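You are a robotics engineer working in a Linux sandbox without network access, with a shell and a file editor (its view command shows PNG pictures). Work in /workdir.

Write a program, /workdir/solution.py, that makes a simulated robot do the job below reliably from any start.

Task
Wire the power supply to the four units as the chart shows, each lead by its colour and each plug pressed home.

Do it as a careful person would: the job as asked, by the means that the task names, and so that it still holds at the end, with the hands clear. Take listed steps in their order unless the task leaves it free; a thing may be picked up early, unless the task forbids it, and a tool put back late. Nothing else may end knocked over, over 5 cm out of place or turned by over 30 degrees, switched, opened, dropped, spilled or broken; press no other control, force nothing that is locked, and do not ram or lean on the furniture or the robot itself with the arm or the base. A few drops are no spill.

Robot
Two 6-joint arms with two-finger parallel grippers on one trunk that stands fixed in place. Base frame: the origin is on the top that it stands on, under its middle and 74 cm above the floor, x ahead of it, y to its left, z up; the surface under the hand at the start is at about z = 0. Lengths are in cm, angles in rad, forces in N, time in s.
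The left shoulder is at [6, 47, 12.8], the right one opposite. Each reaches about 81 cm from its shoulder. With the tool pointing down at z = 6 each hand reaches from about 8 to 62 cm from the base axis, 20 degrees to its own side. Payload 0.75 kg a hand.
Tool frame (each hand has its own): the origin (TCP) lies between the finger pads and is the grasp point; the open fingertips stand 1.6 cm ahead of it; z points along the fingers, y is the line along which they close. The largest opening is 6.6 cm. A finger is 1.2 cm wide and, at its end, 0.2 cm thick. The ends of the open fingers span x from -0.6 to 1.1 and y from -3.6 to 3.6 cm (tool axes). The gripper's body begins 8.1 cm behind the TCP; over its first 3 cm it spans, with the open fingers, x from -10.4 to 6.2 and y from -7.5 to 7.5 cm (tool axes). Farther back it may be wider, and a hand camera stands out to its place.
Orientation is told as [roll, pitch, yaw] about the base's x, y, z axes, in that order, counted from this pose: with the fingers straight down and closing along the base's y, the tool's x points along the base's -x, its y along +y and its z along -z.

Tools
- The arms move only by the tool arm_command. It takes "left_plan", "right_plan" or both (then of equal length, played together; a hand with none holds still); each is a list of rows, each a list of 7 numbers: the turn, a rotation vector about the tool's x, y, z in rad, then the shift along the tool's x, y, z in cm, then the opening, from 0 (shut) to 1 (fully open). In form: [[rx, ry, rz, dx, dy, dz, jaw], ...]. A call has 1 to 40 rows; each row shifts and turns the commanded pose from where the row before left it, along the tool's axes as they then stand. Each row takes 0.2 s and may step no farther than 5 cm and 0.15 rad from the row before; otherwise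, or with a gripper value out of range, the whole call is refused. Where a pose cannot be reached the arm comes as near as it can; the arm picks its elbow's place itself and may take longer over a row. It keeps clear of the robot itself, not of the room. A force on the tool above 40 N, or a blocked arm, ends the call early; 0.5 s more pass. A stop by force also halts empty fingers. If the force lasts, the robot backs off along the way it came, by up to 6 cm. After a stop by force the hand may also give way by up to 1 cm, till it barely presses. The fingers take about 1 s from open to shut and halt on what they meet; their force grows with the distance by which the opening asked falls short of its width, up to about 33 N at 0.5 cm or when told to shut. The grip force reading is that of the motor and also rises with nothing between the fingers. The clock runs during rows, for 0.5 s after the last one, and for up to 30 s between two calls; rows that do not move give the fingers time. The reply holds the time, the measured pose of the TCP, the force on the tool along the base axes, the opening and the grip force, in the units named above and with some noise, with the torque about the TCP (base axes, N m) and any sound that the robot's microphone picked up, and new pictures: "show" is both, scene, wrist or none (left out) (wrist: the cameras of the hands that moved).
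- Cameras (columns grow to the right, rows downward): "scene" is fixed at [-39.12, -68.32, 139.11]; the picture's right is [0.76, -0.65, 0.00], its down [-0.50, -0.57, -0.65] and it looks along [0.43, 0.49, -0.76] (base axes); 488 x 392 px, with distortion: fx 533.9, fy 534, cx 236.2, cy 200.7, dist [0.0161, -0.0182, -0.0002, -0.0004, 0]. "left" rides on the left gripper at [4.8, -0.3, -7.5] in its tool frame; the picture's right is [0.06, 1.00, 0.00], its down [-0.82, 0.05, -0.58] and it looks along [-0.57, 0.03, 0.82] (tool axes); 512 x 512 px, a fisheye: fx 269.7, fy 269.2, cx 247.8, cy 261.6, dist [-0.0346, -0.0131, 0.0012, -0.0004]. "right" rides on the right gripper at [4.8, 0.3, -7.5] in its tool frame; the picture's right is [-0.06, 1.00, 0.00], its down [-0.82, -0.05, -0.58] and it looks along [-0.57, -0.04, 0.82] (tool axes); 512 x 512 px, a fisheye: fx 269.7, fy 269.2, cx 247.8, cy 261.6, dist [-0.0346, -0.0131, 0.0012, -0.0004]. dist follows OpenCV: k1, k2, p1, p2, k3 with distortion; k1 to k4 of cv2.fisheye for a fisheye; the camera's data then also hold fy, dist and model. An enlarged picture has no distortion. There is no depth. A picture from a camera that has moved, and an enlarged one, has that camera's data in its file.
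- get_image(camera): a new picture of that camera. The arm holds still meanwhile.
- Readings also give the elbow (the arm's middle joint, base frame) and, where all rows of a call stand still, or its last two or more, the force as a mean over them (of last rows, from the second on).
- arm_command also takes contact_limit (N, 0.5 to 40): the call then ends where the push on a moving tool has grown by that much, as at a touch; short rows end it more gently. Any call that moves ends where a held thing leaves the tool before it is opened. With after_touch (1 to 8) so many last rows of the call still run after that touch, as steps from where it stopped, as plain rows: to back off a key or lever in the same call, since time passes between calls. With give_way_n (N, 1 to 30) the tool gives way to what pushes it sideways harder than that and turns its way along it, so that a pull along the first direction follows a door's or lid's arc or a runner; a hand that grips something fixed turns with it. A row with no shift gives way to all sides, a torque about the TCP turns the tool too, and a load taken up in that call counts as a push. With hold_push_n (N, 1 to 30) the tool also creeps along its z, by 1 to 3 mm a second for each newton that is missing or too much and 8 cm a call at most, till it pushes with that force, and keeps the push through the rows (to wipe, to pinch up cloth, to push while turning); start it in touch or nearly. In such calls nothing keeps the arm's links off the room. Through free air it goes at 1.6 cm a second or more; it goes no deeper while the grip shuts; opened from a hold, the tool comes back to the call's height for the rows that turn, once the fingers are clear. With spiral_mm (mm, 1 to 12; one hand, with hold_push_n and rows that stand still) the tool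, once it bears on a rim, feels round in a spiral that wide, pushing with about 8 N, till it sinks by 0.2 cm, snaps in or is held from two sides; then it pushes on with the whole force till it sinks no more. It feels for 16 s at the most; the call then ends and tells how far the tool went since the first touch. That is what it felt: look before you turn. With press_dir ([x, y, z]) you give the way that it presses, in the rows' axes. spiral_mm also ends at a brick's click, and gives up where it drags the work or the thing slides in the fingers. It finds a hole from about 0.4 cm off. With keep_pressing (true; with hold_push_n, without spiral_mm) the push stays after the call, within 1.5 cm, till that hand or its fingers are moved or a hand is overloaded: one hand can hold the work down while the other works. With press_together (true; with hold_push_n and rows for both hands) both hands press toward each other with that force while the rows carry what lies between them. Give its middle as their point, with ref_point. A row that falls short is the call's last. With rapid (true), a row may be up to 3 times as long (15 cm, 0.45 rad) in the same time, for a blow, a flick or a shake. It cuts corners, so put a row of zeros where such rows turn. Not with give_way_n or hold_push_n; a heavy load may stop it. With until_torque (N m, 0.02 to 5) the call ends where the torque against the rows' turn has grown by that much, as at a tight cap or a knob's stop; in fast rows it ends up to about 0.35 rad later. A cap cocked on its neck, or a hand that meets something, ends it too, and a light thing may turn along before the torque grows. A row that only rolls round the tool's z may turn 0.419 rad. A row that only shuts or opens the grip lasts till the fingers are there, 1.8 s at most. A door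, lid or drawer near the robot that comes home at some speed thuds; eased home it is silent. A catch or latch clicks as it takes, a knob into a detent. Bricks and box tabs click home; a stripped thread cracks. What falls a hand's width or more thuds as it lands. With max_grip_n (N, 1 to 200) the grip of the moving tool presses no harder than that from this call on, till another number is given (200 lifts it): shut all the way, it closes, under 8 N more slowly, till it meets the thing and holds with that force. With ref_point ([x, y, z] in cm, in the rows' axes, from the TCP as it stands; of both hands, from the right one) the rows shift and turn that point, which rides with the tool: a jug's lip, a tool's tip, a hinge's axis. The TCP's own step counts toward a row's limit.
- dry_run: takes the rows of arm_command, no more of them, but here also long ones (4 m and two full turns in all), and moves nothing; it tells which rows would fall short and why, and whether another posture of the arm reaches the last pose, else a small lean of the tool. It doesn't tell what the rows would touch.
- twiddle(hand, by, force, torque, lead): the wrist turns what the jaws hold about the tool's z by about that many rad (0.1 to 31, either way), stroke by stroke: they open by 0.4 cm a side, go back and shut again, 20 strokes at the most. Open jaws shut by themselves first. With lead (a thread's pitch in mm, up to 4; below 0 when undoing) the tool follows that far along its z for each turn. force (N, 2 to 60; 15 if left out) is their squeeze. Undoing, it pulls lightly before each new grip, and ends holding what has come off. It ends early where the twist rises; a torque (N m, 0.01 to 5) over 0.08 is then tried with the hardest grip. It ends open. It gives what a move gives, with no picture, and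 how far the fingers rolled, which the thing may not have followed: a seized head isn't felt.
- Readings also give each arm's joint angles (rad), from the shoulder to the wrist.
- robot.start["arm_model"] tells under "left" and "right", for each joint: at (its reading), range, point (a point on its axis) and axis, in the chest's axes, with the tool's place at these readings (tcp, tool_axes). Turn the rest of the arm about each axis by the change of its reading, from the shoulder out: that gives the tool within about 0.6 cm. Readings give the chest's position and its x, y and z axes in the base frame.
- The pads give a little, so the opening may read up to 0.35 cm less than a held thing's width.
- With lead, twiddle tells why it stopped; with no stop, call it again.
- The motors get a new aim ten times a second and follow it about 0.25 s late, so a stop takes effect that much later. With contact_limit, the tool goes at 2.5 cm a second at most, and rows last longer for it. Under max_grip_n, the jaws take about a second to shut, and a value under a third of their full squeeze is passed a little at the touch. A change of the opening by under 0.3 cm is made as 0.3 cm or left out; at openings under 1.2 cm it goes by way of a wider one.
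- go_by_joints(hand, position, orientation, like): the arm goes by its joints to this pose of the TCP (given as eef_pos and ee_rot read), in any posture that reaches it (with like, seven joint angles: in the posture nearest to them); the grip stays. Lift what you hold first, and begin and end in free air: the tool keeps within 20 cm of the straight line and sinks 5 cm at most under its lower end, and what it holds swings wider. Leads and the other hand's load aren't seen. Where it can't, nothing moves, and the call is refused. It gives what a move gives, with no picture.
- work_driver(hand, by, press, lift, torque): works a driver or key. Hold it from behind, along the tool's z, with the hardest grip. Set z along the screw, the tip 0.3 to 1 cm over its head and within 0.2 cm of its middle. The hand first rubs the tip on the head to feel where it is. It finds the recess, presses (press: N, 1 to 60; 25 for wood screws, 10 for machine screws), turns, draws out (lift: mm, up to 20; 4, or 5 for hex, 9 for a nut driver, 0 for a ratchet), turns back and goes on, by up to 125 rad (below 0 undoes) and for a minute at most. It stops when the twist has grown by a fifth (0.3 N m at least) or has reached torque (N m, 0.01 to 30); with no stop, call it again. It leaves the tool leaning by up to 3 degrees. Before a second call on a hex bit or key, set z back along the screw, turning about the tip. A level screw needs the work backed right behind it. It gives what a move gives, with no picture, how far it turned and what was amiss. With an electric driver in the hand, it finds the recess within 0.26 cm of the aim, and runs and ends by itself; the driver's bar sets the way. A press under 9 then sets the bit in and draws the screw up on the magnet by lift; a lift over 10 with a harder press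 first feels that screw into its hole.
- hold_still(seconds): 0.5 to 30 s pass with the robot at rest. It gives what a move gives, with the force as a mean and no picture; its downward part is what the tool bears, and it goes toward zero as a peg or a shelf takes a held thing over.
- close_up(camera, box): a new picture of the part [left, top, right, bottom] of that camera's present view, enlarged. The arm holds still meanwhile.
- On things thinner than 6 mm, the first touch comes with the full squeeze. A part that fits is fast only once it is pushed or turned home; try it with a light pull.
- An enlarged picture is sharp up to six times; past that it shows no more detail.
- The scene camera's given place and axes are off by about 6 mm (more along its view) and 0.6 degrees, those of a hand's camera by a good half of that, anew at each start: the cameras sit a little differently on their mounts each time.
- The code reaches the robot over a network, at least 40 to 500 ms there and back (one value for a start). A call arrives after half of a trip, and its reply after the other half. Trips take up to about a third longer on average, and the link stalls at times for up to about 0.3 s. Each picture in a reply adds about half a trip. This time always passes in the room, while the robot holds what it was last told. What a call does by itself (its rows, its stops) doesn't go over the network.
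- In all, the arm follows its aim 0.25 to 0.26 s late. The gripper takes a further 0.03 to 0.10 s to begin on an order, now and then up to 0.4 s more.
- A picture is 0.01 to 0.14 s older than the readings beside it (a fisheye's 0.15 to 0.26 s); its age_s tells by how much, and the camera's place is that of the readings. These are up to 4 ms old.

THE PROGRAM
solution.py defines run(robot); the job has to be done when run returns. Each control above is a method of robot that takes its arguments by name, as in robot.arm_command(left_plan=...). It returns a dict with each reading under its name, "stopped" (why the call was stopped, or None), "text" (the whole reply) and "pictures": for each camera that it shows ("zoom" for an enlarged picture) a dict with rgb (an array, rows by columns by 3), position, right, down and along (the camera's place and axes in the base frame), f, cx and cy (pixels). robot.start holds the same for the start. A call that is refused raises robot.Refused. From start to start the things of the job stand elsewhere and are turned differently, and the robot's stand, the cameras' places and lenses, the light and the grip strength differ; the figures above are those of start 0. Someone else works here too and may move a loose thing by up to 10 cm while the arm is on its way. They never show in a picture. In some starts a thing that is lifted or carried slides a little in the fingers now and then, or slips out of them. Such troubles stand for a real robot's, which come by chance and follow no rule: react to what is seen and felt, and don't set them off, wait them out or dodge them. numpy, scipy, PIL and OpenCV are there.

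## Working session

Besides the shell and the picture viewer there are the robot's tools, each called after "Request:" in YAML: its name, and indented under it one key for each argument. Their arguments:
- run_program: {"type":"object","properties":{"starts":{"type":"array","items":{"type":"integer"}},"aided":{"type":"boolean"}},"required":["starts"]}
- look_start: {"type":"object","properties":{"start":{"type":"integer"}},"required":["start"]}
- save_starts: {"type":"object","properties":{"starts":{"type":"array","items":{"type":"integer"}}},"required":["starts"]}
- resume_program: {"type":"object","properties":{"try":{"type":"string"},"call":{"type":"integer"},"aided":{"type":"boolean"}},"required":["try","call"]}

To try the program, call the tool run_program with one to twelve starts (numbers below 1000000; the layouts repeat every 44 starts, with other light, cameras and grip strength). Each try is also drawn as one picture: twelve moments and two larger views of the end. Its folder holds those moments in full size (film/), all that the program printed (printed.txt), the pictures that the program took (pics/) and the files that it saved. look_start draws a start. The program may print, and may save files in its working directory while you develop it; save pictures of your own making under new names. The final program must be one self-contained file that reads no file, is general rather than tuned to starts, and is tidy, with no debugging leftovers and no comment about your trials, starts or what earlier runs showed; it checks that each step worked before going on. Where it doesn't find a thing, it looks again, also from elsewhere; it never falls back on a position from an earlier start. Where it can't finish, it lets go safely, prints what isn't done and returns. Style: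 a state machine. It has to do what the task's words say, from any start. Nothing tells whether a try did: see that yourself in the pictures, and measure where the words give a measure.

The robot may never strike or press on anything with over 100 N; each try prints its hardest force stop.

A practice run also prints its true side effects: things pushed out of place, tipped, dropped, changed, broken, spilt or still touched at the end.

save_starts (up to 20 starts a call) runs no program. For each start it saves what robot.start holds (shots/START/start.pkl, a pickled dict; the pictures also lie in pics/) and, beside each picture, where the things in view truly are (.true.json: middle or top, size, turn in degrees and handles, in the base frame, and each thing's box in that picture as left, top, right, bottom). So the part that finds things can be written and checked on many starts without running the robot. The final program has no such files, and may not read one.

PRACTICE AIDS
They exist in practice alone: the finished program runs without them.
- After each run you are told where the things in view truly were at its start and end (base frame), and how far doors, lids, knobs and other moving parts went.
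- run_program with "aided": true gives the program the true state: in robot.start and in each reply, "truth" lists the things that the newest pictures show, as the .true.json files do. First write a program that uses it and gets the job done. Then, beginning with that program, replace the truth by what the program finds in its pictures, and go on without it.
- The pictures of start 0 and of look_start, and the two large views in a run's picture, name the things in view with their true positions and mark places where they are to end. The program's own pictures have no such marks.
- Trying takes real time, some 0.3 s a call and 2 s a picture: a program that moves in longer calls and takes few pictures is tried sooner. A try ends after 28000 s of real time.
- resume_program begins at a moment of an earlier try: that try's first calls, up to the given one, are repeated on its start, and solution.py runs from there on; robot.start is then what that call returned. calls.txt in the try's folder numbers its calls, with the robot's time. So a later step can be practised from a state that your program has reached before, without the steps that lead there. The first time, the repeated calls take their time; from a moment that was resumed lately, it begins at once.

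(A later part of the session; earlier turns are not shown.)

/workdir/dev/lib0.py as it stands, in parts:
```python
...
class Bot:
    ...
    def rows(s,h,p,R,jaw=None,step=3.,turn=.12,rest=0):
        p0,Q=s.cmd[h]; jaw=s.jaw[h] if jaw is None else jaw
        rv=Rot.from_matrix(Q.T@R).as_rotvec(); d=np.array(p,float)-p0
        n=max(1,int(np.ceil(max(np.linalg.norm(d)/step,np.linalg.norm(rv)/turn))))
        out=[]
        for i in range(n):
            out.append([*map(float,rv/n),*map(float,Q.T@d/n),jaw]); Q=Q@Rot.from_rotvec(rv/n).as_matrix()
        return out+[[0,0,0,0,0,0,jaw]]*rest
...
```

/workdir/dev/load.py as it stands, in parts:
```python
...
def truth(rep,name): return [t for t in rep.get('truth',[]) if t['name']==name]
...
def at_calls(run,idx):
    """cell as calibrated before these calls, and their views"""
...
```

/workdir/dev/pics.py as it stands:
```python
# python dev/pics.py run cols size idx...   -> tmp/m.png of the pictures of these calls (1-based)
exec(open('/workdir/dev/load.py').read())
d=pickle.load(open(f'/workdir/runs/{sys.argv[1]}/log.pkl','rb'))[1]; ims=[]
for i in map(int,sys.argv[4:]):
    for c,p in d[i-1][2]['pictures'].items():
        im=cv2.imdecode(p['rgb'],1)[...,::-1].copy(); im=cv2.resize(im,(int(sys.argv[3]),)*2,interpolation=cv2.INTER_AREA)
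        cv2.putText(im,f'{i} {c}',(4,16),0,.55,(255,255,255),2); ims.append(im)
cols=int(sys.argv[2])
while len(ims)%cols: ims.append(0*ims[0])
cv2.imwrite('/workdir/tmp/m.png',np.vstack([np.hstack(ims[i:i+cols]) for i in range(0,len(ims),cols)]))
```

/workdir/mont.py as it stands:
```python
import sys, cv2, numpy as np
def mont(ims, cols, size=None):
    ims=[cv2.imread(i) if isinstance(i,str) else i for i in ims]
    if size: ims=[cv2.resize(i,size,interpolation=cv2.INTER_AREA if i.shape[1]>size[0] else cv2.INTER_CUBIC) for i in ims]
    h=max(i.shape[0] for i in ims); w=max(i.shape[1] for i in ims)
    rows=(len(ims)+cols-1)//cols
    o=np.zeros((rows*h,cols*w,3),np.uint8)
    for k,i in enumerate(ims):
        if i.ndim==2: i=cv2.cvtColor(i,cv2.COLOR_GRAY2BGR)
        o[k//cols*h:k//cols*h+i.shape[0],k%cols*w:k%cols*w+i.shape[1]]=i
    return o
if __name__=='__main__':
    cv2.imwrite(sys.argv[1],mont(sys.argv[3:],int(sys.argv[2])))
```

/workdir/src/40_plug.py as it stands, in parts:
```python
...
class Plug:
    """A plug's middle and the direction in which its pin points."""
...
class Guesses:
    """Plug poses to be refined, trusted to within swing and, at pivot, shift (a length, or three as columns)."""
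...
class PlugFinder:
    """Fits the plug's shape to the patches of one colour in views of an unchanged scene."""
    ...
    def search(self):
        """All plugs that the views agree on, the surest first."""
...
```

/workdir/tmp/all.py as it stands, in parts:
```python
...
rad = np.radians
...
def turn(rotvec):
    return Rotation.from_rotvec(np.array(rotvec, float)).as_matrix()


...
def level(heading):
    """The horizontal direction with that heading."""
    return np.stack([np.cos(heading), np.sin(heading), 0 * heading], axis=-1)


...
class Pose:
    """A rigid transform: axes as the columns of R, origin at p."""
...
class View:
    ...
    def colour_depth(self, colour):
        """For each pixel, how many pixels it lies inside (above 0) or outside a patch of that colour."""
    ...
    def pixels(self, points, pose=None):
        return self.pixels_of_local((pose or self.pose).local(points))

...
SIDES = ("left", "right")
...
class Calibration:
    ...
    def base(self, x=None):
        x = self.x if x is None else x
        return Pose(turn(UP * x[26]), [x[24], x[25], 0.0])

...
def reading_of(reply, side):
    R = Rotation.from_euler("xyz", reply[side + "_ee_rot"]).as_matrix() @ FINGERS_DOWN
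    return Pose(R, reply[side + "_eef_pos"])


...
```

View /workdir/tmp/m0.png

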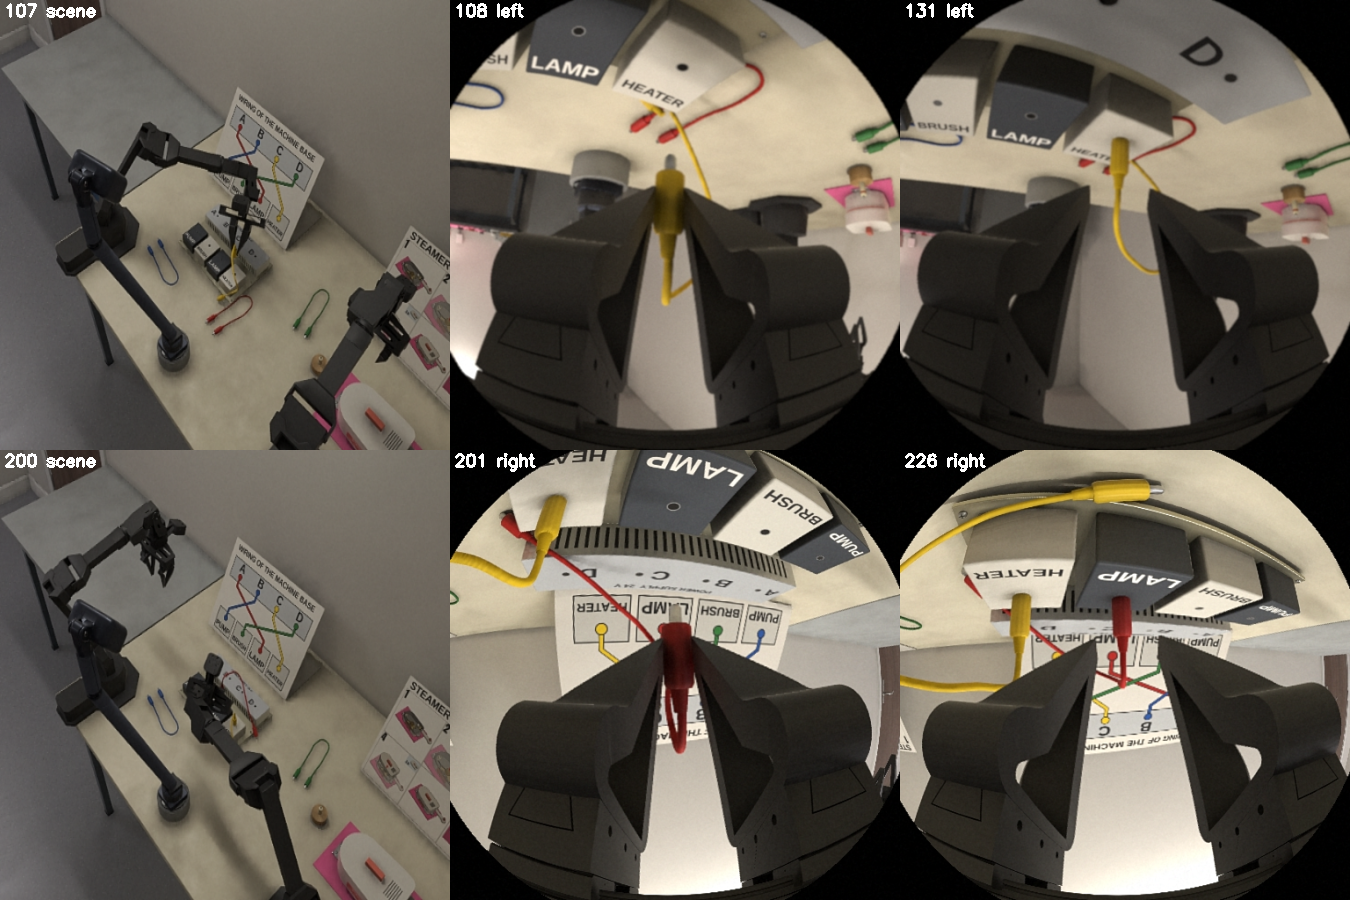

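```bash
cd /workdir && cat > dev/rows.py <<'EOF'
# python dev/rows.py run first last : commanded path of these calls
exec(open('/workdir/dev/load.py').read())
first,d=pickle.load(open(f'/workdir/runs/{sys.argv[1]}/log.pkl','rb'))
for i in range(int(sys.argv[2]),int(sys.argv[3])+1):
    n,kw,r=d[i-1]; prev=next(x[2] for x in d[i-2::-1] if 'left_eef_pos' in x[2])
    side=next((s for s in SIDES if s+'_plan' in kw),None)
    print(i,n,side,{k:v for k,v in kw.items() if not k.endswith('_plan')})
    if side:
        p=reading_of(prev,side)
        for k,row in enumerate(kw[side+'_plan']):
            p=p@Pose(turn(row[:3]),row[3:6])
            if k%int(sys.argv[4] if len(sys.argv)>4 else 1)==0 or k==len(kw[side+'_plan'])-1: print('    ',k+1,p.p,'z',p.R[:,2],'x',p.R[:,0])
    if 'left_eef_pos' in r:
        for s in ([side] if side else SIDES): print('  ->',s,r[s+'_eef_pos'],'F',r[s+'_contact_force'],'M',r[s+'_moment'],'q',r[s+'_joint angles'],r['stopped'])
EOF
python dev/rows.py 021_start0 103 106 2; python dev/rows.py 021_start0 197 199 2;  python dev/rows.py 021_start1 58 59 2
```

```text
103 arm_command left {}
     1 [ 4.97 14.36  5.78] z [-0.6  -0.02 -0.8 ] x [-0.8  -0.04  0.6 ]
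     3 [ 5.07 14.33 11.65] z [-0.59 -0.02 -0.81] x [-0.81 -0.05  0.59]
     5 [ 5.1  14.14 17.53] z [-0.59 -0.02 -0.81] x [-0.81 -0.05  0.59]
     7 [ 5.11 13.94 23.42] z [-0.59 -0.02 -0.81] x [-0.81 -0.05  0.59]
     9 [ 5.12 13.73 29.31] z [-0.59 -0.02 -0.81] x [-0.81 -0.06  0.59]
     11 [ 5.87 13.55 29.73] z [-0.55 -0.02 -0.84] x [-0.82  0.19  0.53]
     13 [ 6.67 13.38 29.75] z [-0.5  -0.02 -0.87] x [-0.78  0.45  0.44]
     15 [ 7.48 13.21 29.77] z [-0.45 -0.02 -0.89] x [-0.67  0.67  0.33]
     17 [ 8.28 13.04 29.79] z [-0.41 -0.02 -0.91] x [-0.5   0.84  0.21]
     19 [ 9.08 12.88 29.81] z [-0.36 -0.02 -0.93] x [-0.28  0.95  0.09]
     21 [ 9.88 12.71 29.83] z [-0.31 -0.01 -0.95] x [-0.04  1.   -0.  ]
     23 [10.69 12.55 29.85] z [-0.26 -0.01 -0.97] x [ 0.22  0.97 -0.07]
     25 [11.49 12.39 29.87] z [-0.21 -0.01 -0.98] x [ 0.47  0.88 -0.11]
     27 [12.29 12.22 29.89] z [-0.15 -0.01 -0.99] x [ 0.69  0.72 -0.12]
     29 [13.09 12.06 29.9 ] z [-0.1  -0.01 -0.99] x [ 0.86  0.5  -0.09]
     31 [13.89 11.9  29.92] z [-0.05 -0.02 -1.  ] x [ 0.97  0.26 -0.05]
     33 [14.7  11.74 29.94] z [ 0.01 -0.02 -1.  ] x [ 1.   -0.01  0.01]
     35 [15.5  11.57 29.96] z [ 0.06 -0.02 -1.  ] x [ 0.96 -0.27  0.06]
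     37 [16.31 11.41 29.97] z [ 0.11 -0.02 -0.99] x [ 0.85 -0.52  0.11]
     39 [16.51 11.37 29.98] z [ 0.13 -0.02 -0.99] x [ 0.81 -0.58  0.11]
     40 [16.51 11.37 29.98] z [ 0.13 -0.02 -0.99] x [ 0.81 -0.58  0.11]
  -> left [16.49, 11.6, 30.61] F [-2.4, 11.1, -9.0] M [-0.09, 0.1, 0.02] q [1.347, 0.028, 0.0, 1.279, -0.122, 1.777, -2.429] None
104 arm_command left {}
     1 [16.49 11.6  30.61] z [ 0.13 -0.03 -0.99] x [ 0.81 -0.57  0.12]
     3 [16.49 11.6  30.61] z [ 0.13 -0.03 -0.99] x [ 0.81 -0.57  0.12]
  -> left [16.5, 11.6, 30.61] F [-3.4, 10.2, -8.8] M [-0.05, 0.08, -0.01] q [1.347, 0.028, 0.0, 1.279, -0.122, 1.777, -2.429] None
105 arm_command left {}
     1 [16.5  11.61 30.14] z [ 0.13 -0.03 -0.99] x [ 0.81 -0.57  0.12]
     3 [16.52 11.65 28.24] z [ 0.13 -0.03 -0.99] x [ 0.81 -0.57  0.12]
     4 [16.53 11.66 27.77] z [ 0.13 -0.03 -0.99] x [ 0.81 -0.57  0.12]
  -> left [16.65, 11.2, 27.55] F [4.0, -12.8, 7.2] M [0.27, 0.09, -0.02] q [1.346, 0.024, 0.0, 1.389, -0.122, 1.679, -2.429] None
106 arm_command left {}
     1 [17.03 10.7  26.66] z [ 0.11  0.01 -0.99] x [ 0.82 -0.56  0.09]
     3 [18.46  8.94 23.33] z [-0.08  0.02 -1.  ] x [ 0.91 -0.4  -0.08]
     5 [20.31  7.42 20.46] z [-0.26 -0.01 -0.97] x [ 0.94 -0.22 -0.25]
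     7 [22.59  6.14 18.  ] z [-0.41 -0.08 -0.91] x [ 0.91 -0.04 -0.41]
     9 [25.36  5.16 15.89] z [-0.54 -0.18 -0.82] x [ 0.82  0.12 -0.56]
     11 [28.66  4.54 14.04] z [-0.63 -0.3  -0.72] x [ 0.67  0.26 -0.69]
     12 [29.55  4.44 13.6 ] z [-0.64 -0.33 -0.69] x [ 0.63  0.29 -0.72]
  -> left [29.41, 4.68, 13.83] F [-11.0, 10.5, -1.5] M [0.05, -0.16, -0.01] q [0.777, 0.588, 0.0, 1.213, 0.763, 1.632, -1.991] None
197 arm_command right {}
     1 [13.23  0.09  5.74] z [-0.32  0.44 -0.84] x [-0.47  0.69  0.55]
     3 [13.16 -0.73 11.62] z [-0.26  0.36 -0.89] x [-0.5   0.74  0.45]
     5 [13.03 -1.86 17.47] z [-0.18  0.25 -0.95] x [-0.53  0.79  0.3 ]
     7 [12.87 -3.   23.32] z [-0.09  0.12 -0.99] x [-0.55  0.82  0.16]
     9 [12.68 -4.14 29.16] z [-0.01 -0.   -1.  ] x [-0.56  0.83  0.  ]
     11 [15.96 -5.51 30.17] z [ 0.1  -0.06 -0.99] x [-0.71  0.69 -0.12]
     13 [19.92 -6.92 30.21] z [ 0.21 -0.09 -0.97] x [-0.84  0.49 -0.23]
     15 [23.89 -8.32 30.25] z [ 0.33 -0.08 -0.94] x [-0.91  0.25 -0.34]
     17 [26.86 -9.37 30.28] z [ 0.41 -0.06 -0.91] x [-0.91  0.05 -0.41]
     19 [26.86 -9.37 30.28] z [ 0.41 -0.06 -0.91] x [-0.91  0.05 -0.41]
     21 [26.86 -9.37 30.28] z [ 0.41 -0.06 -0.91] x [-0.91  0.05 -0.41]
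     22 [26.86 -9.37 30.28] z [ 0.41 -0.06 -0.91] x [-0.91  0.05 -0.41]
  -> right [26.68, -9.21, 30.73] F [3.9, 13.0, 4.9] M [-0.04, 0.12, -0.02] q [1.258, 0.197, 0.0, 1.107, -0.419, 1.731, 1.234] None
198 arm_command right {}
     1 [26.68 -9.21 30.26] z [ 0.41 -0.04 -0.91] x [-0.91  0.06 -0.41]
     3 [26.67 -9.22 28.4 ] z [ 0.41 -0.04 -0.91] x [-0.91  0.06 -0.41]
     5 [26.67 -9.22 26.54] z [ 0.41 -0.04 -0.91] x [-0.91  0.06 -0.41]
     6 [26.67 -9.22 26.08] z [ 0.41 -0.04 -0.91] x [-0.91  0.06 -0.41]
  -> right [26.85, -9.22, 26.11] F [4.0, 15.0, 4.9] M [-0.23, -0.05, -0.11] q [1.255, 0.168, 0.0, 1.307, -0.417, 1.576, 1.295] None
199 arm_command right {}
     1 [26.88 -8.44 25.33] z [ 0.43 -0.05 -0.9 ] x [-0.9   0.04 -0.43]
     3 [27.03 -4.51 22.91] z [ 0.52  0.   -0.85] x [-0.85 -0.03 -0.52]
     5 [27.18 -0.57 20.48] z [ 0.6   0.07 -0.79] x [-0.79 -0.1  -0.61]
     7 [27.32  3.36 18.06] z [ 0.68  0.14 -0.72] x [-0.71 -0.15 -0.69]
     9 [27.46  7.29 15.63] z [ 0.73  0.21 -0.65] x [-0.62 -0.2  -0.76]
     11 [27.56 10.24 13.8 ] z [ 0.76  0.27 -0.59] x [-0.54 -0.23 -0.81]
  -> right [27.55, 9.78, 14.65] F [-1.8, -15.8, 0.5] M [-0.11, 0.15, -0.21] q [1.449, 0.635, 0.0, 1.173, -0.981, 1.059, 1.471] None
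58 arm_command left {}
     1 [16.54 11.45 30.45] z [ 0.03  0.07 -1.  ] x [ 0.89 -0.45 -0.  ]
     3 [16.58 11.47 28.63] z [ 0.03  0.07 -1.  ] x [ 0.89 -0.46 -0.  ]
     4 [16.59 11.48 28.18] z [ 0.03  0.07 -1.  ] x [ 0.89 -0.46 -0.  ]
  -> left [16.62, 11.16, 27.83] F [3.5, -14.6, 7.1] M [0.34, 0.13, 0.03] q [1.309, 0.113, 0.0, 1.264, -0.051, 1.834, -2.321] None
59 arm_command left {}
     1 [16.93 10.73 26.83] z [ 0.01  0.11 -0.99] x [ 0.9  -0.43 -0.04]
     3 [18.37  9.01 23.21] z [-0.19  0.1  -0.98] x [ 0.94 -0.27 -0.21]
     5 [20.18  7.57 20.21] z [-0.38  0.04 -0.93] x [ 0.92 -0.1  -0.38]
     7 [22.39  6.4  17.72] z [-0.53 -0.05 -0.85] x [ 0.84  0.07 -0.53]
     9 [25.08  5.51 15.65] z [-0.64 -0.17 -0.75] x [ 0.72  0.21 -0.67]
     11 [28.29  4.98 13.88] z [-0.71 -0.31 -0.63] x [ 0.54  0.32 -0.77]
     12 [29.15  4.9  13.46] z [-0.72 -0.35 -0.6 ] x [ 0.49  0.35 -0.8 ]
  -> left [28.87, 4.94, 13.79] F [-9.9, 9.7, -0.9] M [0.14, 0.02, -0.25] q [0.756, 0.623, 0.0, 1.215, 0.852, 1.693, -1.925] None
```

```bash
cd /workdir && python dev/rows.py 021_start13 64 73; python dev/rows.py 021_start8 58 64 9;  python dev/rows.py 021_start2 63 69 9 | grep -e '->'; python dev/rows.py 021_start8 139 142 4
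```

```text
64 arm_command left {}
     1 [35.04 -2.38  5.42] z [ 0.38 -0.02 -0.92] x [ 0.92 -0.12  0.38]
  -> left [35.03, -2.39, 5.49] F [-0.1, -2.6, 4.6] M [0.17, 0.2, 0.11] q [1.161, 0.724, 0.0, 1.096, -0.386, 1.164, -1.981] None
65 arm_command left {}
     1 [35.03 -2.39  5.49] z [ 0.39 -0.02 -0.92] x [ 0.91 -0.12  0.39]
  -> left [35.0, -2.37, 5.39] F [-3.5, 8.8, 3.2] M [-0.69, 0.06, -0.22] q [1.161, 0.726, 0.0, 1.096, -0.387, 1.164, -1.981] None
66 arm_command left {}
     1 [35.05 -2.43  5.62] z [ 0.39 -0.02 -0.92] x [ 0.91 -0.12  0.39]
     2 [35.14 -2.55  6.08] z [ 0.39 -0.03 -0.92] x [ 0.91 -0.12  0.39]
     3 [35.23 -2.67  6.54] z [ 0.4  -0.04 -0.92] x [ 0.91 -0.11  0.4 ]
     4 [35.33 -2.79  6.99] z [ 0.4  -0.05 -0.91] x [ 0.91 -0.11  0.41]
     5 [35.38 -2.85  7.22] z [ 0.41 -0.05 -0.91] x [ 0.91 -0.11  0.41]
  -> left [35.0, -2.37, 5.39] F [-2.8, 5.1, -7.6] M [-0.13, 0.38, -0.1] q [1.161, 0.726, 0.0, 1.096, -0.387, 1.164, -1.979] None
67 arm_command left {}
     1 [35.02 -2.26  5.93] z [ 0.38 -0.04 -0.92] x [ 0.92 -0.11  0.39]
     2 [35.04 -2.15  6.47] z [ 0.38 -0.06 -0.92] x [ 0.92 -0.1   0.38]
  -> left [34.98, -2.35, 5.41] F [10.8, -26.9, -8.2] M [0.97, -0.1, 0.35] q [1.159, 0.707, 0.0, 1.131, -0.387, 1.124, -1.974] None
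68 arm_command left {}
     1 [35.   -2.26  5.94] z [ 0.39 -0.05 -0.92] x [ 0.91 -0.11  0.39]
     2 [35.02 -2.17  6.48] z [ 0.38 -0.07 -0.92] x [ 0.92 -0.1   0.39]
  -> left [34.99, -2.33, 5.45] F [1.2, -1.6, -0.9] M [-0.32, 0.14, -0.16] q [1.152, 0.696, 0.0, 1.148, -0.37, 1.105, -1.983] stopped in row 2 (left hand): the force on the tool passed its limit at 40 N (the readings are from after the stop); the commanded pose is now the measured one
69 arm_command right {}
     1 [ 34.02 -14.53   4.67] z [ 0.02  0.54 -0.84] x [-0.95 -0.24 -0.18]
     2 [ 33.84 -14.62   4.36] z [ 0.01  0.54 -0.84] x [-0.96 -0.24 -0.17]
  -> right [34.0, -14.47, 4.79] F [-1.9, 1.2, 2.7] M [-0.03, -0.27, -0.07] q [0.665, 0.213, 0.0, 2.058, 0.787, 0.63, -0.229] None
70 arm_command right {}
     1 [ 34.01 -14.47   6.29] z [ 0.02  0.54 -0.84] x [-0.95 -0.24 -0.18]
     2 [ 34.02 -14.47   7.79] z [ 0.02  0.54 -0.84] x [-0.95 -0.24 -0.18]
  -> right [33.75, -14.87, 6.5] F [0.6, 0.7, -6.9] M [0.11, -0.18, -0.17] q [0.66, 0.173, 0.0, 2.039, 0.714, 0.693, -0.133] None
71 arm_command right {}
     1 [ 33.28 -15.26   7.54] z [-0.02  0.52 -0.85] x [-0.96 -0.24 -0.12]
     2 [ 33.31 -15.2   10.  ] z [-0.02  0.52 -0.85] x [-0.96 -0.24 -0.12]
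     3 [ 33.35 -15.09  12.05] z [-0.02  0.51 -0.86] x [-0.96 -0.24 -0.13]
     4 [ 33.42 -14.67  12.  ] z [ 0.04  0.4  -0.92] x [-0.95 -0.27 -0.16]
     5 [ 33.5  -14.27  11.92] z [ 0.1   0.29 -0.95] x [-0.93 -0.3  -0.19]
     6 [ 33.59 -13.89  11.83] z [ 0.16  0.17 -0.97] x [-0.92 -0.34 -0.21]
     7 [ 33.6  -13.74  10.47] z [ 0.19  0.12 -0.97] x [-0.91 -0.35 -0.22]
     8 [ 33.55 -13.78   8.01] z [ 0.19  0.12 -0.97] x [-0.91 -0.35 -0.22]
     9 [ 33.5  -13.81   5.55] z [ 0.19  0.12 -0.97] x [-0.91 -0.35 -0.22]
     10 [ 33.48 -13.83   4.32] z [ 0.19  0.12 -0.97] x [-0.91 -0.35 -0.22]
  -> right [34.31, -13.34, 7.56] F [-7.3, -13.8, 28.4] M [2.76, 0.15, 0.96] q [0.908, 0.211, 0.0, 1.852, -0.11, 0.806, 0.585] None
72 arm_command right {}
     1 [ 34.27 -13.33   7.  ] z [ 0.23  0.16 -0.96] x [-0.9  -0.35 -0.27]
     2 [ 34.19 -13.31   5.88] z [ 0.23  0.15 -0.96] x [-0.9  -0.35 -0.27]
     3 [ 34.11 -13.29   4.77] z [ 0.22  0.14 -0.96] x [-0.9  -0.35 -0.26]
     4 [ 34.07 -13.29   4.21] z [ 0.22  0.14 -0.97] x [-0.9  -0.35 -0.26]
  -> right [34.45, -13.32, 7.36] F [-3.5, -4.2, -2.8] M [0.19, -0.2, 0.09] q [0.906, 0.211, 0.0, 1.862, -0.115, 0.785, 0.586] stopped in row 3 (right hand): the force on the tool passed its limit at 50 N (the readings are from after the stop) (hand on the other arm); the commanded pose is now the measured one
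73 arm_command right {'contact_limit': 0.5}
     1 [ 34.45 -13.31   7.21] z [ 0.24  0.17 -0.96] x [-0.89 -0.35 -0.29]
     2 [ 34.45 -13.31   7.06] z [ 0.24  0.17 -0.96] x [-0.89 -0.35 -0.29]
     3 [ 34.44 -13.3    6.91] z [ 0.24  0.17 -0.96] x [-0.89 -0.35 -0.29]
     4 [ 34.44 -13.29   6.76] z [ 0.24  0.17 -0.96] x [-0.89 -0.35 -0.29]
  -> right [34.44, -13.34, 7.35] F [-2.3, -1.1, -0.8] M [-0.02, -0.04, 0.02] q [0.906, 0.211, 0.0, 1.862, -0.115, 0.785, 0.586] stopped in row 2 (right hand): the force on the tool changed by as much as was asked; the commanded pose now lies on the row's line, as far along as the tool got
58 arm_command right {}
     1 [18.92  2.23  5.48] z [-0.02 -0.02 -1.  ] x [-1.   -0.09  0.02]
  -> right [18.84, 2.24, 5.5] F [0.3, 1.4, 4.3] M [-0.3, 0.11, 0.03] q [1.309, 0.632, 0.0, 1.211, 0.019, 1.326, 1.21] None
59 arm_command right {}
     1 [18.92  2.22  4.96] z [-0.02 -0.02 -1.  ] x [-1.   -0.09  0.02]
  -> right [18.95, 2.13, 4.89] F [-0.8, -2.9, 3.6] M [-0.09, 0.13, 0.02] q [1.307, 0.635, 0.0, 1.225, 0.016, 1.309, 1.21] None
60 arm_command right {}
     1 [18.95  2.13  4.89] z [-0.02 -0.02 -1.  ] x [-1.   -0.09  0.02]
  -> right [19.03, 2.16, 4.79] F [-0.8, -9.7, 3.2] M [0.81, -0.05, 0.0] q [1.307, 0.637, 0.0, 1.225, 0.01, 1.306, 1.211] None
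61 arm_command right {}
     1 [19.05  2.24  5.02] z [-0.01 -0.02 -1.  ] x [-1.   -0.09  0.02]
     4 [19.14  2.61  6.17] z [-0.01  0.01 -1.  ] x [-1.   -0.09  0.01]
  -> right [19.02, 2.16, 4.79] F [0.9, -1.0, -4.5] M [0.04, -0.21, 0.03] q [1.307, 0.637, 0.0, 1.225, 0.01, 1.306, 1.211] None
62 arm_command right {}
     1 [19.08  2.17  4.98] z [-0.03 -0.02 -1.  ] x [-1.   -0.09  0.03]
     4 [19.41  2.23  5.95] z [-0.08 -0.03 -1.  ] x [-0.99 -0.09  0.08]
  -> right [19.4, 2.11, 5.66] F [-5.1, -17.7, -15.3] M [0.56, -0.3, 0.08] q [1.279, 0.648, 0.0, 1.178, 0.066, 1.365, 1.162] None
63 arm_command right {}
     1 [19.47  2.16  5.99] z [-0.09 -0.03 -1.  ] x [-0.99 -0.1   0.09]
     2 [19.54  2.21  6.31] z [-0.11 -0.03 -0.99] x [-0.99 -0.09  0.11]
  -> right [19.57, 2.16, 6.16] F [-6.3, -19.8, -16.5] M [0.63, -0.22, 0.14] q [1.265, 0.654, 0.0, 1.148, 0.094, 1.4, 1.145] None
64 arm_command right {}
     1 [19.61  2.23  6.52] z [-0.12 -0.03 -0.99] x [-0.99 -0.09  0.12]
  -> right [19.6, 2.23, 6.48] F [-7.4, -21.0, -17.0] M [0.61, -0.18, 0.06] q [1.262, 0.663, 0.0, 1.126, 0.105, 1.426, 1.143] None
  -> left [29.07, 22.08, 5.73] F [0.4, -0.6, 3.8] M [0.26, 0.23, 0.07] q [0.841, 0.087, 0.0, 2.063, -0.033, 0.976, 0.838] None
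  -> left [29.16, 22.06, 5.2] F [0.8, -0.9, 4.9] M [0.29, 0.15, -0.05] q [0.836, 0.099, 0.0, 2.07, -0.026, 0.955, 0.82] None
  -> left [29.14, 22.07, 5.16] F [1.3, -1.2, 9.0] M [0.42, 0.27, 0.02] q [0.836, 0.099, 0.0, 2.072, -0.026, 0.953, 0.82] None
  -> left [29.15, 22.07, 5.16] F [-3.2, 2.9, 0.2] M [-0.08, -0.12, -0.01] q [0.836, 0.099, 0.0, 2.072, -0.026, 0.953, 0.82] None
  -> left [29.38, 22.14, 5.91] F [-5.6, 3.8, -14.9] M [0.2, -0.49, 0.01] q [0.803, 0.112, 0.0, 2.025, 0.026, 1.026, 0.761] None
  -> left [29.65, 22.15, 6.67] F [-5.4, 3.6, -16.5] M [0.07, -0.38, 0.09] q [0.787, 0.12, 0.0, 1.986, 0.045, 1.087, 0.742] None
  -> left [29.71, 22.14, 6.84] F [-7.4, 6.5, -15.6] M [-0.32, -0.47, 0.09] q [0.782, 0.126, 0.0, 1.97, 0.049, 1.11, 0.738] None
139 arm_command left {}
     1 [10.66 31.51 13.8 ] z [-0.02  0.03 -1.  ] x [0.01 1.   0.03]
     5 [ 8.29 31.05 12.07] z [ 0.15  0.16 -0.98] x [0.47 0.86 0.21]
     9 [ 6.09 30.58 10.42] z [ 0.36  0.16 -0.92] x [0.77 0.5  0.39]
     13 [ 4.03 30.07  8.81] z [ 0.55  0.04 -0.84] x [0.84 0.03 0.55]
     17 [ 2.06 29.48  7.26] z [ 0.64 -0.18 -0.74] x [ 0.64 -0.41  0.65]
     20 [ 0.85 29.06  6.31] z [ 0.64 -0.35 -0.68] x [ 0.41 -0.6   0.69]
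  -> left [1.35, 29.13, 6.78] F [-1.1, -1.7, 4.5] M [0.08, -0.21, 0.21] q [2.548, -0.143, 0.0, 2.569, -0.689, 1.285, -0.913] None
140 arm_command left {'contact_limit': 0.5}
     1 [ 1.35 29.13  6.63] z [ 0.65 -0.3  -0.7 ] x [ 0.49 -0.54  0.69]
     4 [ 1.34 29.13  6.18] z [ 0.65 -0.3  -0.7 ] x [ 0.49 -0.54  0.69]
  -> left [1.35, 29.12, 6.73] F [-2.1, -1.7, -1.6] M [0.03, 0.25, -0.09] q [2.548, -0.14, 0.0, 2.569, -0.691, 1.283, -0.913] stopped in row 2 (left hand): the force on the tool changed by as much as was asked; the commanded pose now lies on the row's line, as far along as the tool got
141 arm_command left {}
     1 [ 1.35 29.12  6.73] z [ 0.65 -0.3  -0.7 ] x [ 0.49 -0.54  0.69]
  -> left [1.35, 29.12, 6.73] F [-2.4, -3.0, -1.1] M [0.01, 0.16, -0.02] q [2.548, -0.14, 0.0, 2.569, -0.691, 1.283, -0.92] None
142 arm_command left {}
     1 [ 0.59 29.5   7.61] z [ 0.65 -0.3  -0.7 ] x [ 0.49 -0.54  0.68]
     4 [-3.22 31.39 12.02] z [ 0.65 -0.3  -0.7 ] x [ 0.49 -0.54  0.68]
  -> left [1.41, 29.34, 6.84] F [0.9, -2.1, -7.0] M [-0.08, 0.16, -0.16] q [2.555, -0.141, 0.0, 2.569, -0.686, 1.297, -0.925] None
```

```bash
cd /workdir && cat > tmp/t.py <<'EOF'
exec(open('/workdir/dev/load.py').read())
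ims=[]
src=open('/workdir/src/40_plug.py').read()
for idx in ([53,55],[57,59],[61,63]):
    cell,views,T=at_calls('021_start16',idx); f=PlugFinder(views,'yellow',cell.calibration.base())
    fit=f.fit; allp=[]
    f.fit=lambda g:(allp.append(fit(g)),allp[-1])[1]
    f.search()
    print([(p.centre,p.axis,round(p.score,2)) for p in allp])
    for t in truth({'truth':T},'yellow plug'): p=fit(Guesses([Plug(t['centre'],level(rad(t['yaw']-90)))],.5,.2)); print('  true',t['centre'],p.centre,p.axis,p.score)
    for v in views:
        im=v.rgb[...,::-1].copy()
        c=v.pixels([39.5,27.6,.7]).astype(int); c=np.clip(c,60,452)
        im[np.abs(v.colour_depth('yellow'))<.5]=(255,0,255)
        ims.append(cv2.resize(im[c[1]-60:c[1]+60,c[0]-60:c[0]+60],(400,400)))
cv2.imwrite('tmp/m.png',np.vstack([np.hstack(ims[:3]),np.hstack(ims[3:])]))
EOF
python tmp/t.py; python dev/rows.py 021_start16 47 47; python - <<'EOF'
import pickle
d=pickle.load(open('/workdir/runs/021_start16/log.pkl','rb'))[1]
print(d[46][1],d[46][2]['text'])
d=pickle.load(open('/workdir/runs/021_start8/log.pkl','rb'))[1]
print(d[91][1],d[91][2]['left_opening'],d[92][1],d[92][2]['text'])
EOF
```

```text
[(array([38.66, 27.98,  0.72]), array([-0.88, -0.46,  0.05]), np.float64(0.57)), (array([38.65, 27.97,  1.28]), array([-0.76, -0.39, -0.51]), np.float64(0.49)), (array([40.71, 27.9 ,  0.61]), array([ 0.43,  0.9 , -0.  ]), np.float64(0.36)), (array([43.11, 30.53,  0.71]), array([ 0.72,  0.55, -0.42]), np.float64(0.33))]
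  true [38.9, 28.1, 0.7] [38.66 27.98  0.94] [-0.84 -0.45 -0.32] 0.5636582526938724
  true [40.4, 27.2, 0.8] [40.72 27.92  0.63] [-0.5  -0.86  0.05] 0.27811833210010595
[(array([40.2 , 26.97,  0.74]), array([-0.62, -0.78,  0.08]), np.float64(0.53)), (array([38.97, 28.15,  1.45]), array([-0.86, -0.4 , -0.32]), np.float64(0.36)), (array([40.85, 28.  ,  0.52]), array([ 0.46,  0.87, -0.2 ]), np.float64(0.35))]
  true [38.9, 28.1, 0.7] [38.69 27.96  0.64] [-0.89 -0.46  0.01] 0.605630667135858
  true [40.4, 27.2, 0.8] [40.21 26.99  0.74] [-0.62 -0.78  0.1 ] 0.5327268308944229
[(array([35.77, 29.27,  4.74]), array([-0.68, -0.72, -0.1 ]), np.float64(0.5)), (array([43.23, 30.62,  0.58]), array([-0.57,  0.51,  0.65]), np.float64(0.32))]
  true [38.9, 28.1, 0.7] [37.91 28.64  2.15] [-0.69 -0.6  -0.4 ] 0.4120177103680547
  true [40.4, 27.2, 0.8] [39.44 27.94  1.67] [-0.37 -0.93 -0.03] 0.23802479887466022
47 arm_command left {}
     1 [38.3  29.6   1.52] z [-0.2  -0.55 -0.81] x [-0.94 -0.14  0.32]
  -> left [38.45, 29.44, 1.83] F [3.9, -0.5, 1.6] M [0.07, 0.1, -0.12] q [0.175, 0.342, 0.0, 2.012, 0.74, 1.045, -0.061] stopped in row 1 (left hand): the held thing left the tool; the commanded pose is now the measured one
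{'left_plan': [[0.0, 0.0, 0.0, 0.0, 0.0, 0.0, 0.0]]} t: 100.1
left_eef_pos: [38.45, 29.44, 1.83]
left_ee_rot: [-0.553, 0.324, 0.14]
left_contact_force: [3.9, -0.5, 1.6]
left_mean force: [-7.31, 1.23, 4.15]
left_moment: [0.07, 0.1, -0.12]
left_opening: 0.0
left_gripper_force: 24.0
left_joint angles: [0.175, 0.342, 0.0, 2.012, 0.74, 1.045, -0.061]
left_elbow: [21.38, 44.29, 39.1]
right_eef_pos: [30.04, -44.19, 29.57]
right_ee_rot: [0.019, 0.001, -0.017]
right_contact_force: [-1.1, -0.6, -1.2]
right_mean force: [-0.29, -0.54, -6.48]
right_moment: [0.05, -0.23, 0.03]
right_opening: 6.6
right_gripper_force: 0.0
right_joint angles: [0.101, -0.363, 0.0, 1.712, 0.019, 1.792, 0.122]
right_elbow: [0.99, -47.49, 43.0]
left joints allow a turn about the tool's z of: [2.967, -2.967]
chest position: [0.02, -0.0, 12.79]
chest axes: [[1.0, 0.0, 0.0], [0.0, 1.0, 0.0], [0.0, 0.0, 1.0]]
stopped in row 1 (left hand): the held thing left the tool; the commanded pose is now the measured one
{'left_plan': [[0.0, 0.0, 0.0, 0.0, 0.0, 0.0, 0.0]]} 1.15 {'left_plan': [[0.0, 0.0, 0.0, 0.004905548794004844, -0.0146058434306795, -0.6664885965814813, 0.0], [0.0, 0.0, 0.0, 0.009811097588011464, -0.029211686861359, -1.3329771931629626, 0.0], [0.0, 0.0, 0.0, 0.009811097588009687, -0.029211686861359, -1.3329771931629635, 0.0], [0.0, 0.0, 0.0, 0.004905548794004844, -0.0146058434306795, -0.6664885965814804, 0.0]]} t: 180.3
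left_eef_pos: [22.4, 43.97, 5.52]
left_ee_rot: [-0.032, 0.014, -0.217]
left_contact_force: [-1.9, 1.1, -0.4]
left_moment: [0.04, -0.06, -0.04]
left_opening: 0.0
left_gripper_force: 25.5
left_joint angles: [0.145, -0.452, 0.0, 2.621, 0.037, 0.99, -0.091]
left_elbow: [-1.7, 48.09, 42.4]
right_eef_pos: [29.35, -44.3, 29.5]
right_ee_rot: [0.028, 0.028, -0.006]
right_contact_force: [0.7, 0.6, 1.6]
right_moment: [-0.1, 0.02, -0.04]
right_opening: 6.6
right_gripper_force: 0.0
right_joint angles: [0.089, -0.37, 0.0, 1.721, 0.031, 1.815, 0.101]
right_elbow: [0.71, -47.5, 42.91]
left joints allow a turn about the tool's z of: [2.967, -3.142]
chest position: [-0.02, -0.0, 12.79]
chest axes: [[1.0, 0.0, 0.0], [0.0, 1.0, 0.0], [0.0, 0.0, 1.0]]
stopped in row 4 (left hand): the held thing left the tool; the commanded pose is now the measured one
```

View /workdir/tmp/m.png

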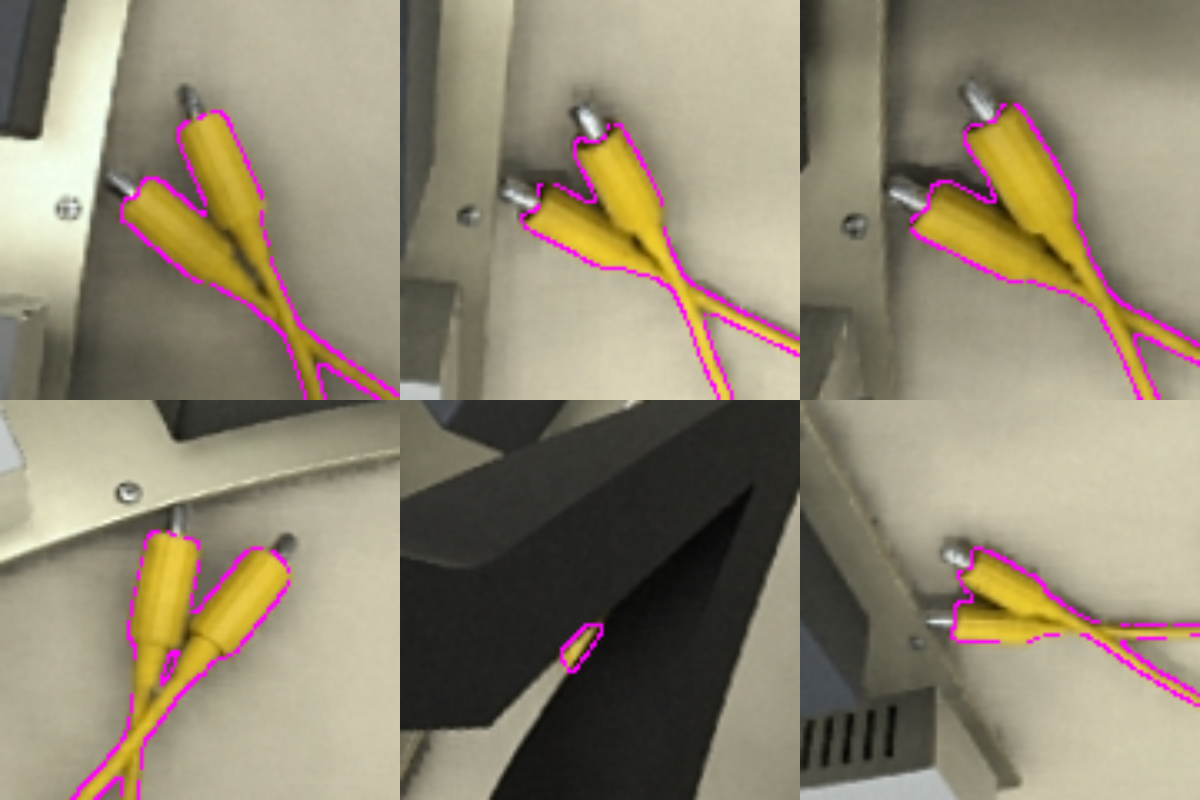

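```bash
cd /workdir && grep -E "^\[(11[3-9]|12[0-8])\]" runs/021_start8/say.txt | cut -c1-230;  grep -E "^\[(9[0-9]|10[0-7])\]" runs/021_start5/say.txt | cut -c1-200; grep -E "^\[(24[1-9]|25[0-9]|26[0-9]|27[0-9]|28[0-3])\]" runs/021_start8/say.txt | cut -c1-250; python dev/pics.py 021_start8 3 450 123 125 242 245 272 275
```

```text
[113]   picked 1.15 [-0.07  0.02  1.19] ax[-1.    0.   -0.05] s0.96
[113] == relay yellow t=209 wall=675
[117]     relax [] [ 6.44 24.9   2.26] [-0.4 -0.6  1.9]
[118]     grip 2.6 2.55 [ 6.42 24.93  2.25]
[119] == choose_lead yellow t=220 wall=716
[119] == find_plugs red t=220 wall=716
[122] look right marks 12 tool [ 16.5  -12.13  11.87] resid [0.09 0.02 0.02]
[124] look right marks 25 tool [  7.18 -13.62  12.03] resid [ 0.09 -0.09 -0.09]
[124]   note red ['[ 9.91 -8.12  0.77] ax[-1.    0.09  0.03] s0.97', '[10.3  -3.97  0.76] ax[-1.    0.07  0.04] s0.96'] 2 TRUE [10.2, -4.1, 0.7] y84 t90 [9.8, -8.2, 0.7] y84 t90
[124]   note blue ['[27.67 42.1   0.67] ax[-0.85  0.53  0.04] s0.98'] 0 TRUE [29.3, 45.6, 0.7] y59 t90 [27.6, 41.9, 0.7] y57 t90
[124]   note yellow ['[ 8.47 21.25  1.17] ax[-0.2   0.96 -0.19] s0.75', '[14.42 38.61  0.78] ax[-0.43 -0.9   0.01] s0.97'] 2 TRUE [8.3, 21.0, 0.7] y1 t90 [6.4, 24.8, 0.9] y19 t101
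[124]   note green ['[ 18.33 -15.68   0.93] ax[-0.99  0.02  0.13] s0.94', '[ 18.48 -11.52   0.84] ax[-0.99  0.    0.14] s0.93'] 2 TRUE [18.4, -11.6, 0.7] y88 t90 [18.3, -15.8, 0.7] y88 t90
[124] == inspect red t=231 wall=739
[127] look left marks 26 tool [26.57 33.85 14.58] resid [ 0.    0.04 -0.03]
[128]   seated PUMP None dist 25 TRUE [29.3, 45.6, 0.7] y59 t90 [27.6, 41.9, 0.7] y57 t90
[93]   loose [  6.26 -16.2    0.64] ax[-0.7  -0.71 -0.08] s0.96 inhand [ 0.13 -0.09  1.18] F 1.8 TRUE [6.5, -16.4, 0.7] y136 t86 [4.9, -12.3, 0.7] y86 t90
[94]     grip 0.0 1.15 [  6.68 -15.85   1.66]
[95]   picked 1.15 [ 0.13 -0.09  1.18] ax[ 0.84 -0.    0.54] s0.96
[95] == carry red t=173 wall=396
[95] !! SETBACK carry the left arm has no free way []
[95] == recover red t=173 wall=396
[96]     relax [] [  6.85 -15.64   3.02] [ 0.3 -2.   4.4]
[97] == relay red t=176 wall=412
[101]     relax [] [13.63  3.16  1.68] [-0.4  0.8  2.1]
[102]     grip 2.6 2.59 [13.71  3.17  1.59]
[103] == choose_lead red t=187 wall=454
[103] == find_plugs red t=187 wall=454
[105] look left marks 6 tool [20.3   3.68 10.35] resid [0.15 0.05 0.08]
[107] look left marks 9 tool [13.01  9.71 11.73] resid [0.05 0.02 0.03]
[107]   note red ['[  9.55 -10.13   0.67] ax[-0.95 -0.31  0.02] s0.97', '[13.01  3.25  0.64] ax[-0.82  0.57  0.04] s0.97'] 2 TRUE [13.0, 3.3, 0.7] y56 t90 [9.7, -10.0, 0.7] y109 t90
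[107]   note blue ['[22.72 38.92  2.08] ax[ 0.77  0.48 -0.41] s0.82', '[48.57 19.49  7.29] ax[-0.82 -0.54  0.21] s0.78'] 0 TRUE [23.3, 46.5, 0.7] y98 t90 [23.9, 42.3, 0.7] y98 t90
[107]   note yellow ['[43.38 -7.68  9.42] ax[-0.96 -0.07  0.29] s0.73', '[29.28 35.52  0.67] ax[-1.    0.03  0.03] s0.96'] 0 TRUE [28.8, 35.5, 0.7] y89 t90 [28.7, 31.3, 0.7] y89 t90
[107]   note green ['[ 29.84 -15.37   0.76] ax[-0.99 -0.12  0.05] s0.88', '[ 30.35 -19.54   0.7 ] ax[-0.97 -0.07  0.22] s0.87'] 0 TRUE [29.8, -15.2, 0.7] y98 t90 [30.3, -19.4, 0.7] y98 t90
[107] == make_plan red t=194 wall=468
[107] plan left 52 cost 4.5 red [  9.55 -10.13   0.67] LAMP  
[107] == pick red t=194 wall=469
[241]    landed [([25.8, 13.3, 2.3], -83.0, 0)] TRUE [22.3, 9.8, 13.0] y-29 t5 [10.4, 9.9, 1.5] y79 t54
[241] == insert red t=414 wall=1249
[242] look left marks 9 tool [22.8  10.98 13.82] resid [ 0. -0. -0.]
[243]   held [0.16 0.02 1.27] ax[0.89 0.01 0.45] s0.91 change 0.18 world [22.46 10.   13.05] ax[ 0.02  0.04 -1.  ] s0.91 tip [0.35 0.32 6.19] TRUE [22.3, 9.8, 13.0] y-29 t5 [10.4, 9.9, 1.5] y79 t54
[245] look left marks 11 tool [22.46 10.86  9.29] resid [-0.  0. -0.]
[246]   held [0.17 0.03 1.26] ax[0.88 0.01 0.47] s0.88 change 0.03 world [22.11  9.86  8.57] ax[-0.01 -0.02 -1.  ] s0.88 tip [-0.07  0.05  1.7 ] TRUE [21.9, 9.6, 8.5] y-29 t3 [10.5, 9.6, 1.1] y66 t65
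[247]     nudge [ 0.05 -0.04 -0.75] tip [-0.12  0.11  0.89] F [0.  1.2 3.4] 1.15
[248]     nudge [ 0.09 -0.08 -0.37] tip [0.14 0.08 0.48] F [-0.6  2.   4.5] 1.15
[249]     nudge [-0.1  -0.06 -0.17] tip [ 0.09 -0.    0.44] F [2.6 1.3 3.8] 1.15
[249]    bear 13.0 [22.5  10.76  7.61]
[250]     nudge [-0.18  0.23 -0.65] tip [-0.05  0.14  0.01] F [ 2.3 -0.7  6.4] 1.15
[251]     nudge [-0.06  0.14 -0.64] tip [-0.07  0.04 -0.06] F [-2.3  0.  11.3] 1.15
[251]   pecked 0.06
[252]     relax [] [22.48 10.81  7.47] [-0.9 -3.4  4.3]
[254]     nudge [-0.1  -0.36  0.48] tip [0.09 0.52 0.33] F [ 2.4 -1.4 -7.6] 1.15
[255]     nudge [-0.06 -0.39  0.06] tip [0.04 0.16 0.51] F [-3.6  3.4 -1.8] 1.15
[256]     nudge [-0.03 -0.12 -0.19] tip [ 0.08 -0.    0.66] F [-4.8  5.8  2.4] 1.15
[257]     nudge [-0.06  0.   -0.31] tip [ 0.1  -0.09  0.58] F [-3.1  3.8  3.9] 1.15
[258]     nudge [-0.07  0.07 -0.29] tip [ 0.11 -0.26  0.44] F [ 1.9 -1.   4.4] 1.15
[259]     nudge [-0.08  0.19 -0.18] tip [-0.01 -0.16  0.34] F [ 1.7 -1.3  3.7] 1.15
[259]    bear 13.0 [22.4  10.49  7.55]
[260]     nudge [-0.06  0.32 -0.65] tip [-0.13 -0.01  0.1 ] F [-3.7  0.5  5.8] 1.15
[261]     nudge [-0.    0.25 -0.65] tip [-0.12 -0.01  0.09] F [-1.5  2.  14.9] 1.15
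[261]   pecked -0.09
[262]     relax [] [22.3  10.49  7.64] [-3.5  0.5  8. ]
[264]     nudge [0.22 0.16 0.53] tip [-0.04  0.    0.25] F [ 2.1 -3.  -6.6] 1.15
[264]    bear 13.0 [22.6  11.02  7.64]
[265]     nudge [-0.11  0.26 -0.64] tip [0.01 0.11 0.22] F [ 3.8 -2.9 -0.6] 1.15
[266]     nudge [-0.09  0.15 -0.64] tip [-0.09  0.28  0.01] F [ 2.8 -1.3  2.5] 1.15
[267]     nudge [-0.02  0.04 -0.63] tip [-0.08  0.25  0.  ] F [-4.1  7.  12.9] 1.15
[267]   pecked -0.00
[268]     relax [] [22.57 11.29  7.63] [ 0.7 -1.3  6.2]
[270] == insert red t=445 wall=1440
[271] look left marks 8 tool [22.53 11.76  9.29] resid [ 0. -0.  0.]
[272]   held [0.13 0.02 1.28] ax[0.83 0.   0.55] s0.89 change 0.25 world [22.17 10.76  8.55] ax[-0.07 -0.05 -1.  ] s0.89 tip [-0.15  0.87  1.69] TRUE [22.0, 10.5, 8.6] y-26 t4 [10.6, 9.8, 1.2] y56 t64
[274] look left marks 10 tool [22.6  10.76  9.24] resid [0. 0. 0.]
[275]   held [0.13 0.03 1.27] ax[0.83 0.   0.55] s0.88 change 0.01 world [22.28  9.82  8.44] ax[-0. -0. -1.] s0.88 tip [0.12 0.03 1.57] TRUE [22.1, 9.6, 8.4] y-28 t2 [10.5, 9.7, 1.1] y56 t65
[276]     nudge [-0.09 -0.02 -0.65] tip [ 0.39 -0.23  1.58] F [ 3.5 -0.9  1.2] 1.15
[277]     nudge [-0.3   0.17 -0.88] tip [ 0.16 -0.12  0.97] F [ 0.6 -1.8  4.8] 1.15
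[278]     nudge [-0.12  0.09 -0.54] tip [-0.05 -0.01  0.46] F [ 0.4 -1.2  4. ] 1.15
[279]     nudge [ 0.04  0.01 -0.16] tip [-0.03 -0.04  0.32] F [0.9 0.2 4.5] 1.15
[279]    bear 13.0 [22.48 10.72  7.68]
[280]     nudge [-0.06  0.26 -0.64] tip [-0.06  0.15  0.02] F [ 0.2 -1.2  5.6] 1.15
[281]     nudge [-0.06  0.13 -0.63] tip [-0.02  0.1  -0.21] F [-0.9 -0.8 10.2] 1.15
[282]     nudge [-0.03  0.05 -0.27] tip [-0.02  0.1  -0.35] F [-2.5 -1.1  9.7] 1.15
[283]     nudge [-0.05  0.06 -0.32] tip [-0.02  0.12 -0.43] F [ 1.   1.6 15.9] 1.15
[283]   pecked 0.43
[283] == press red t=456 wall=1498
[283]    bear 23.0 [22.48 10.72  7.68]
```

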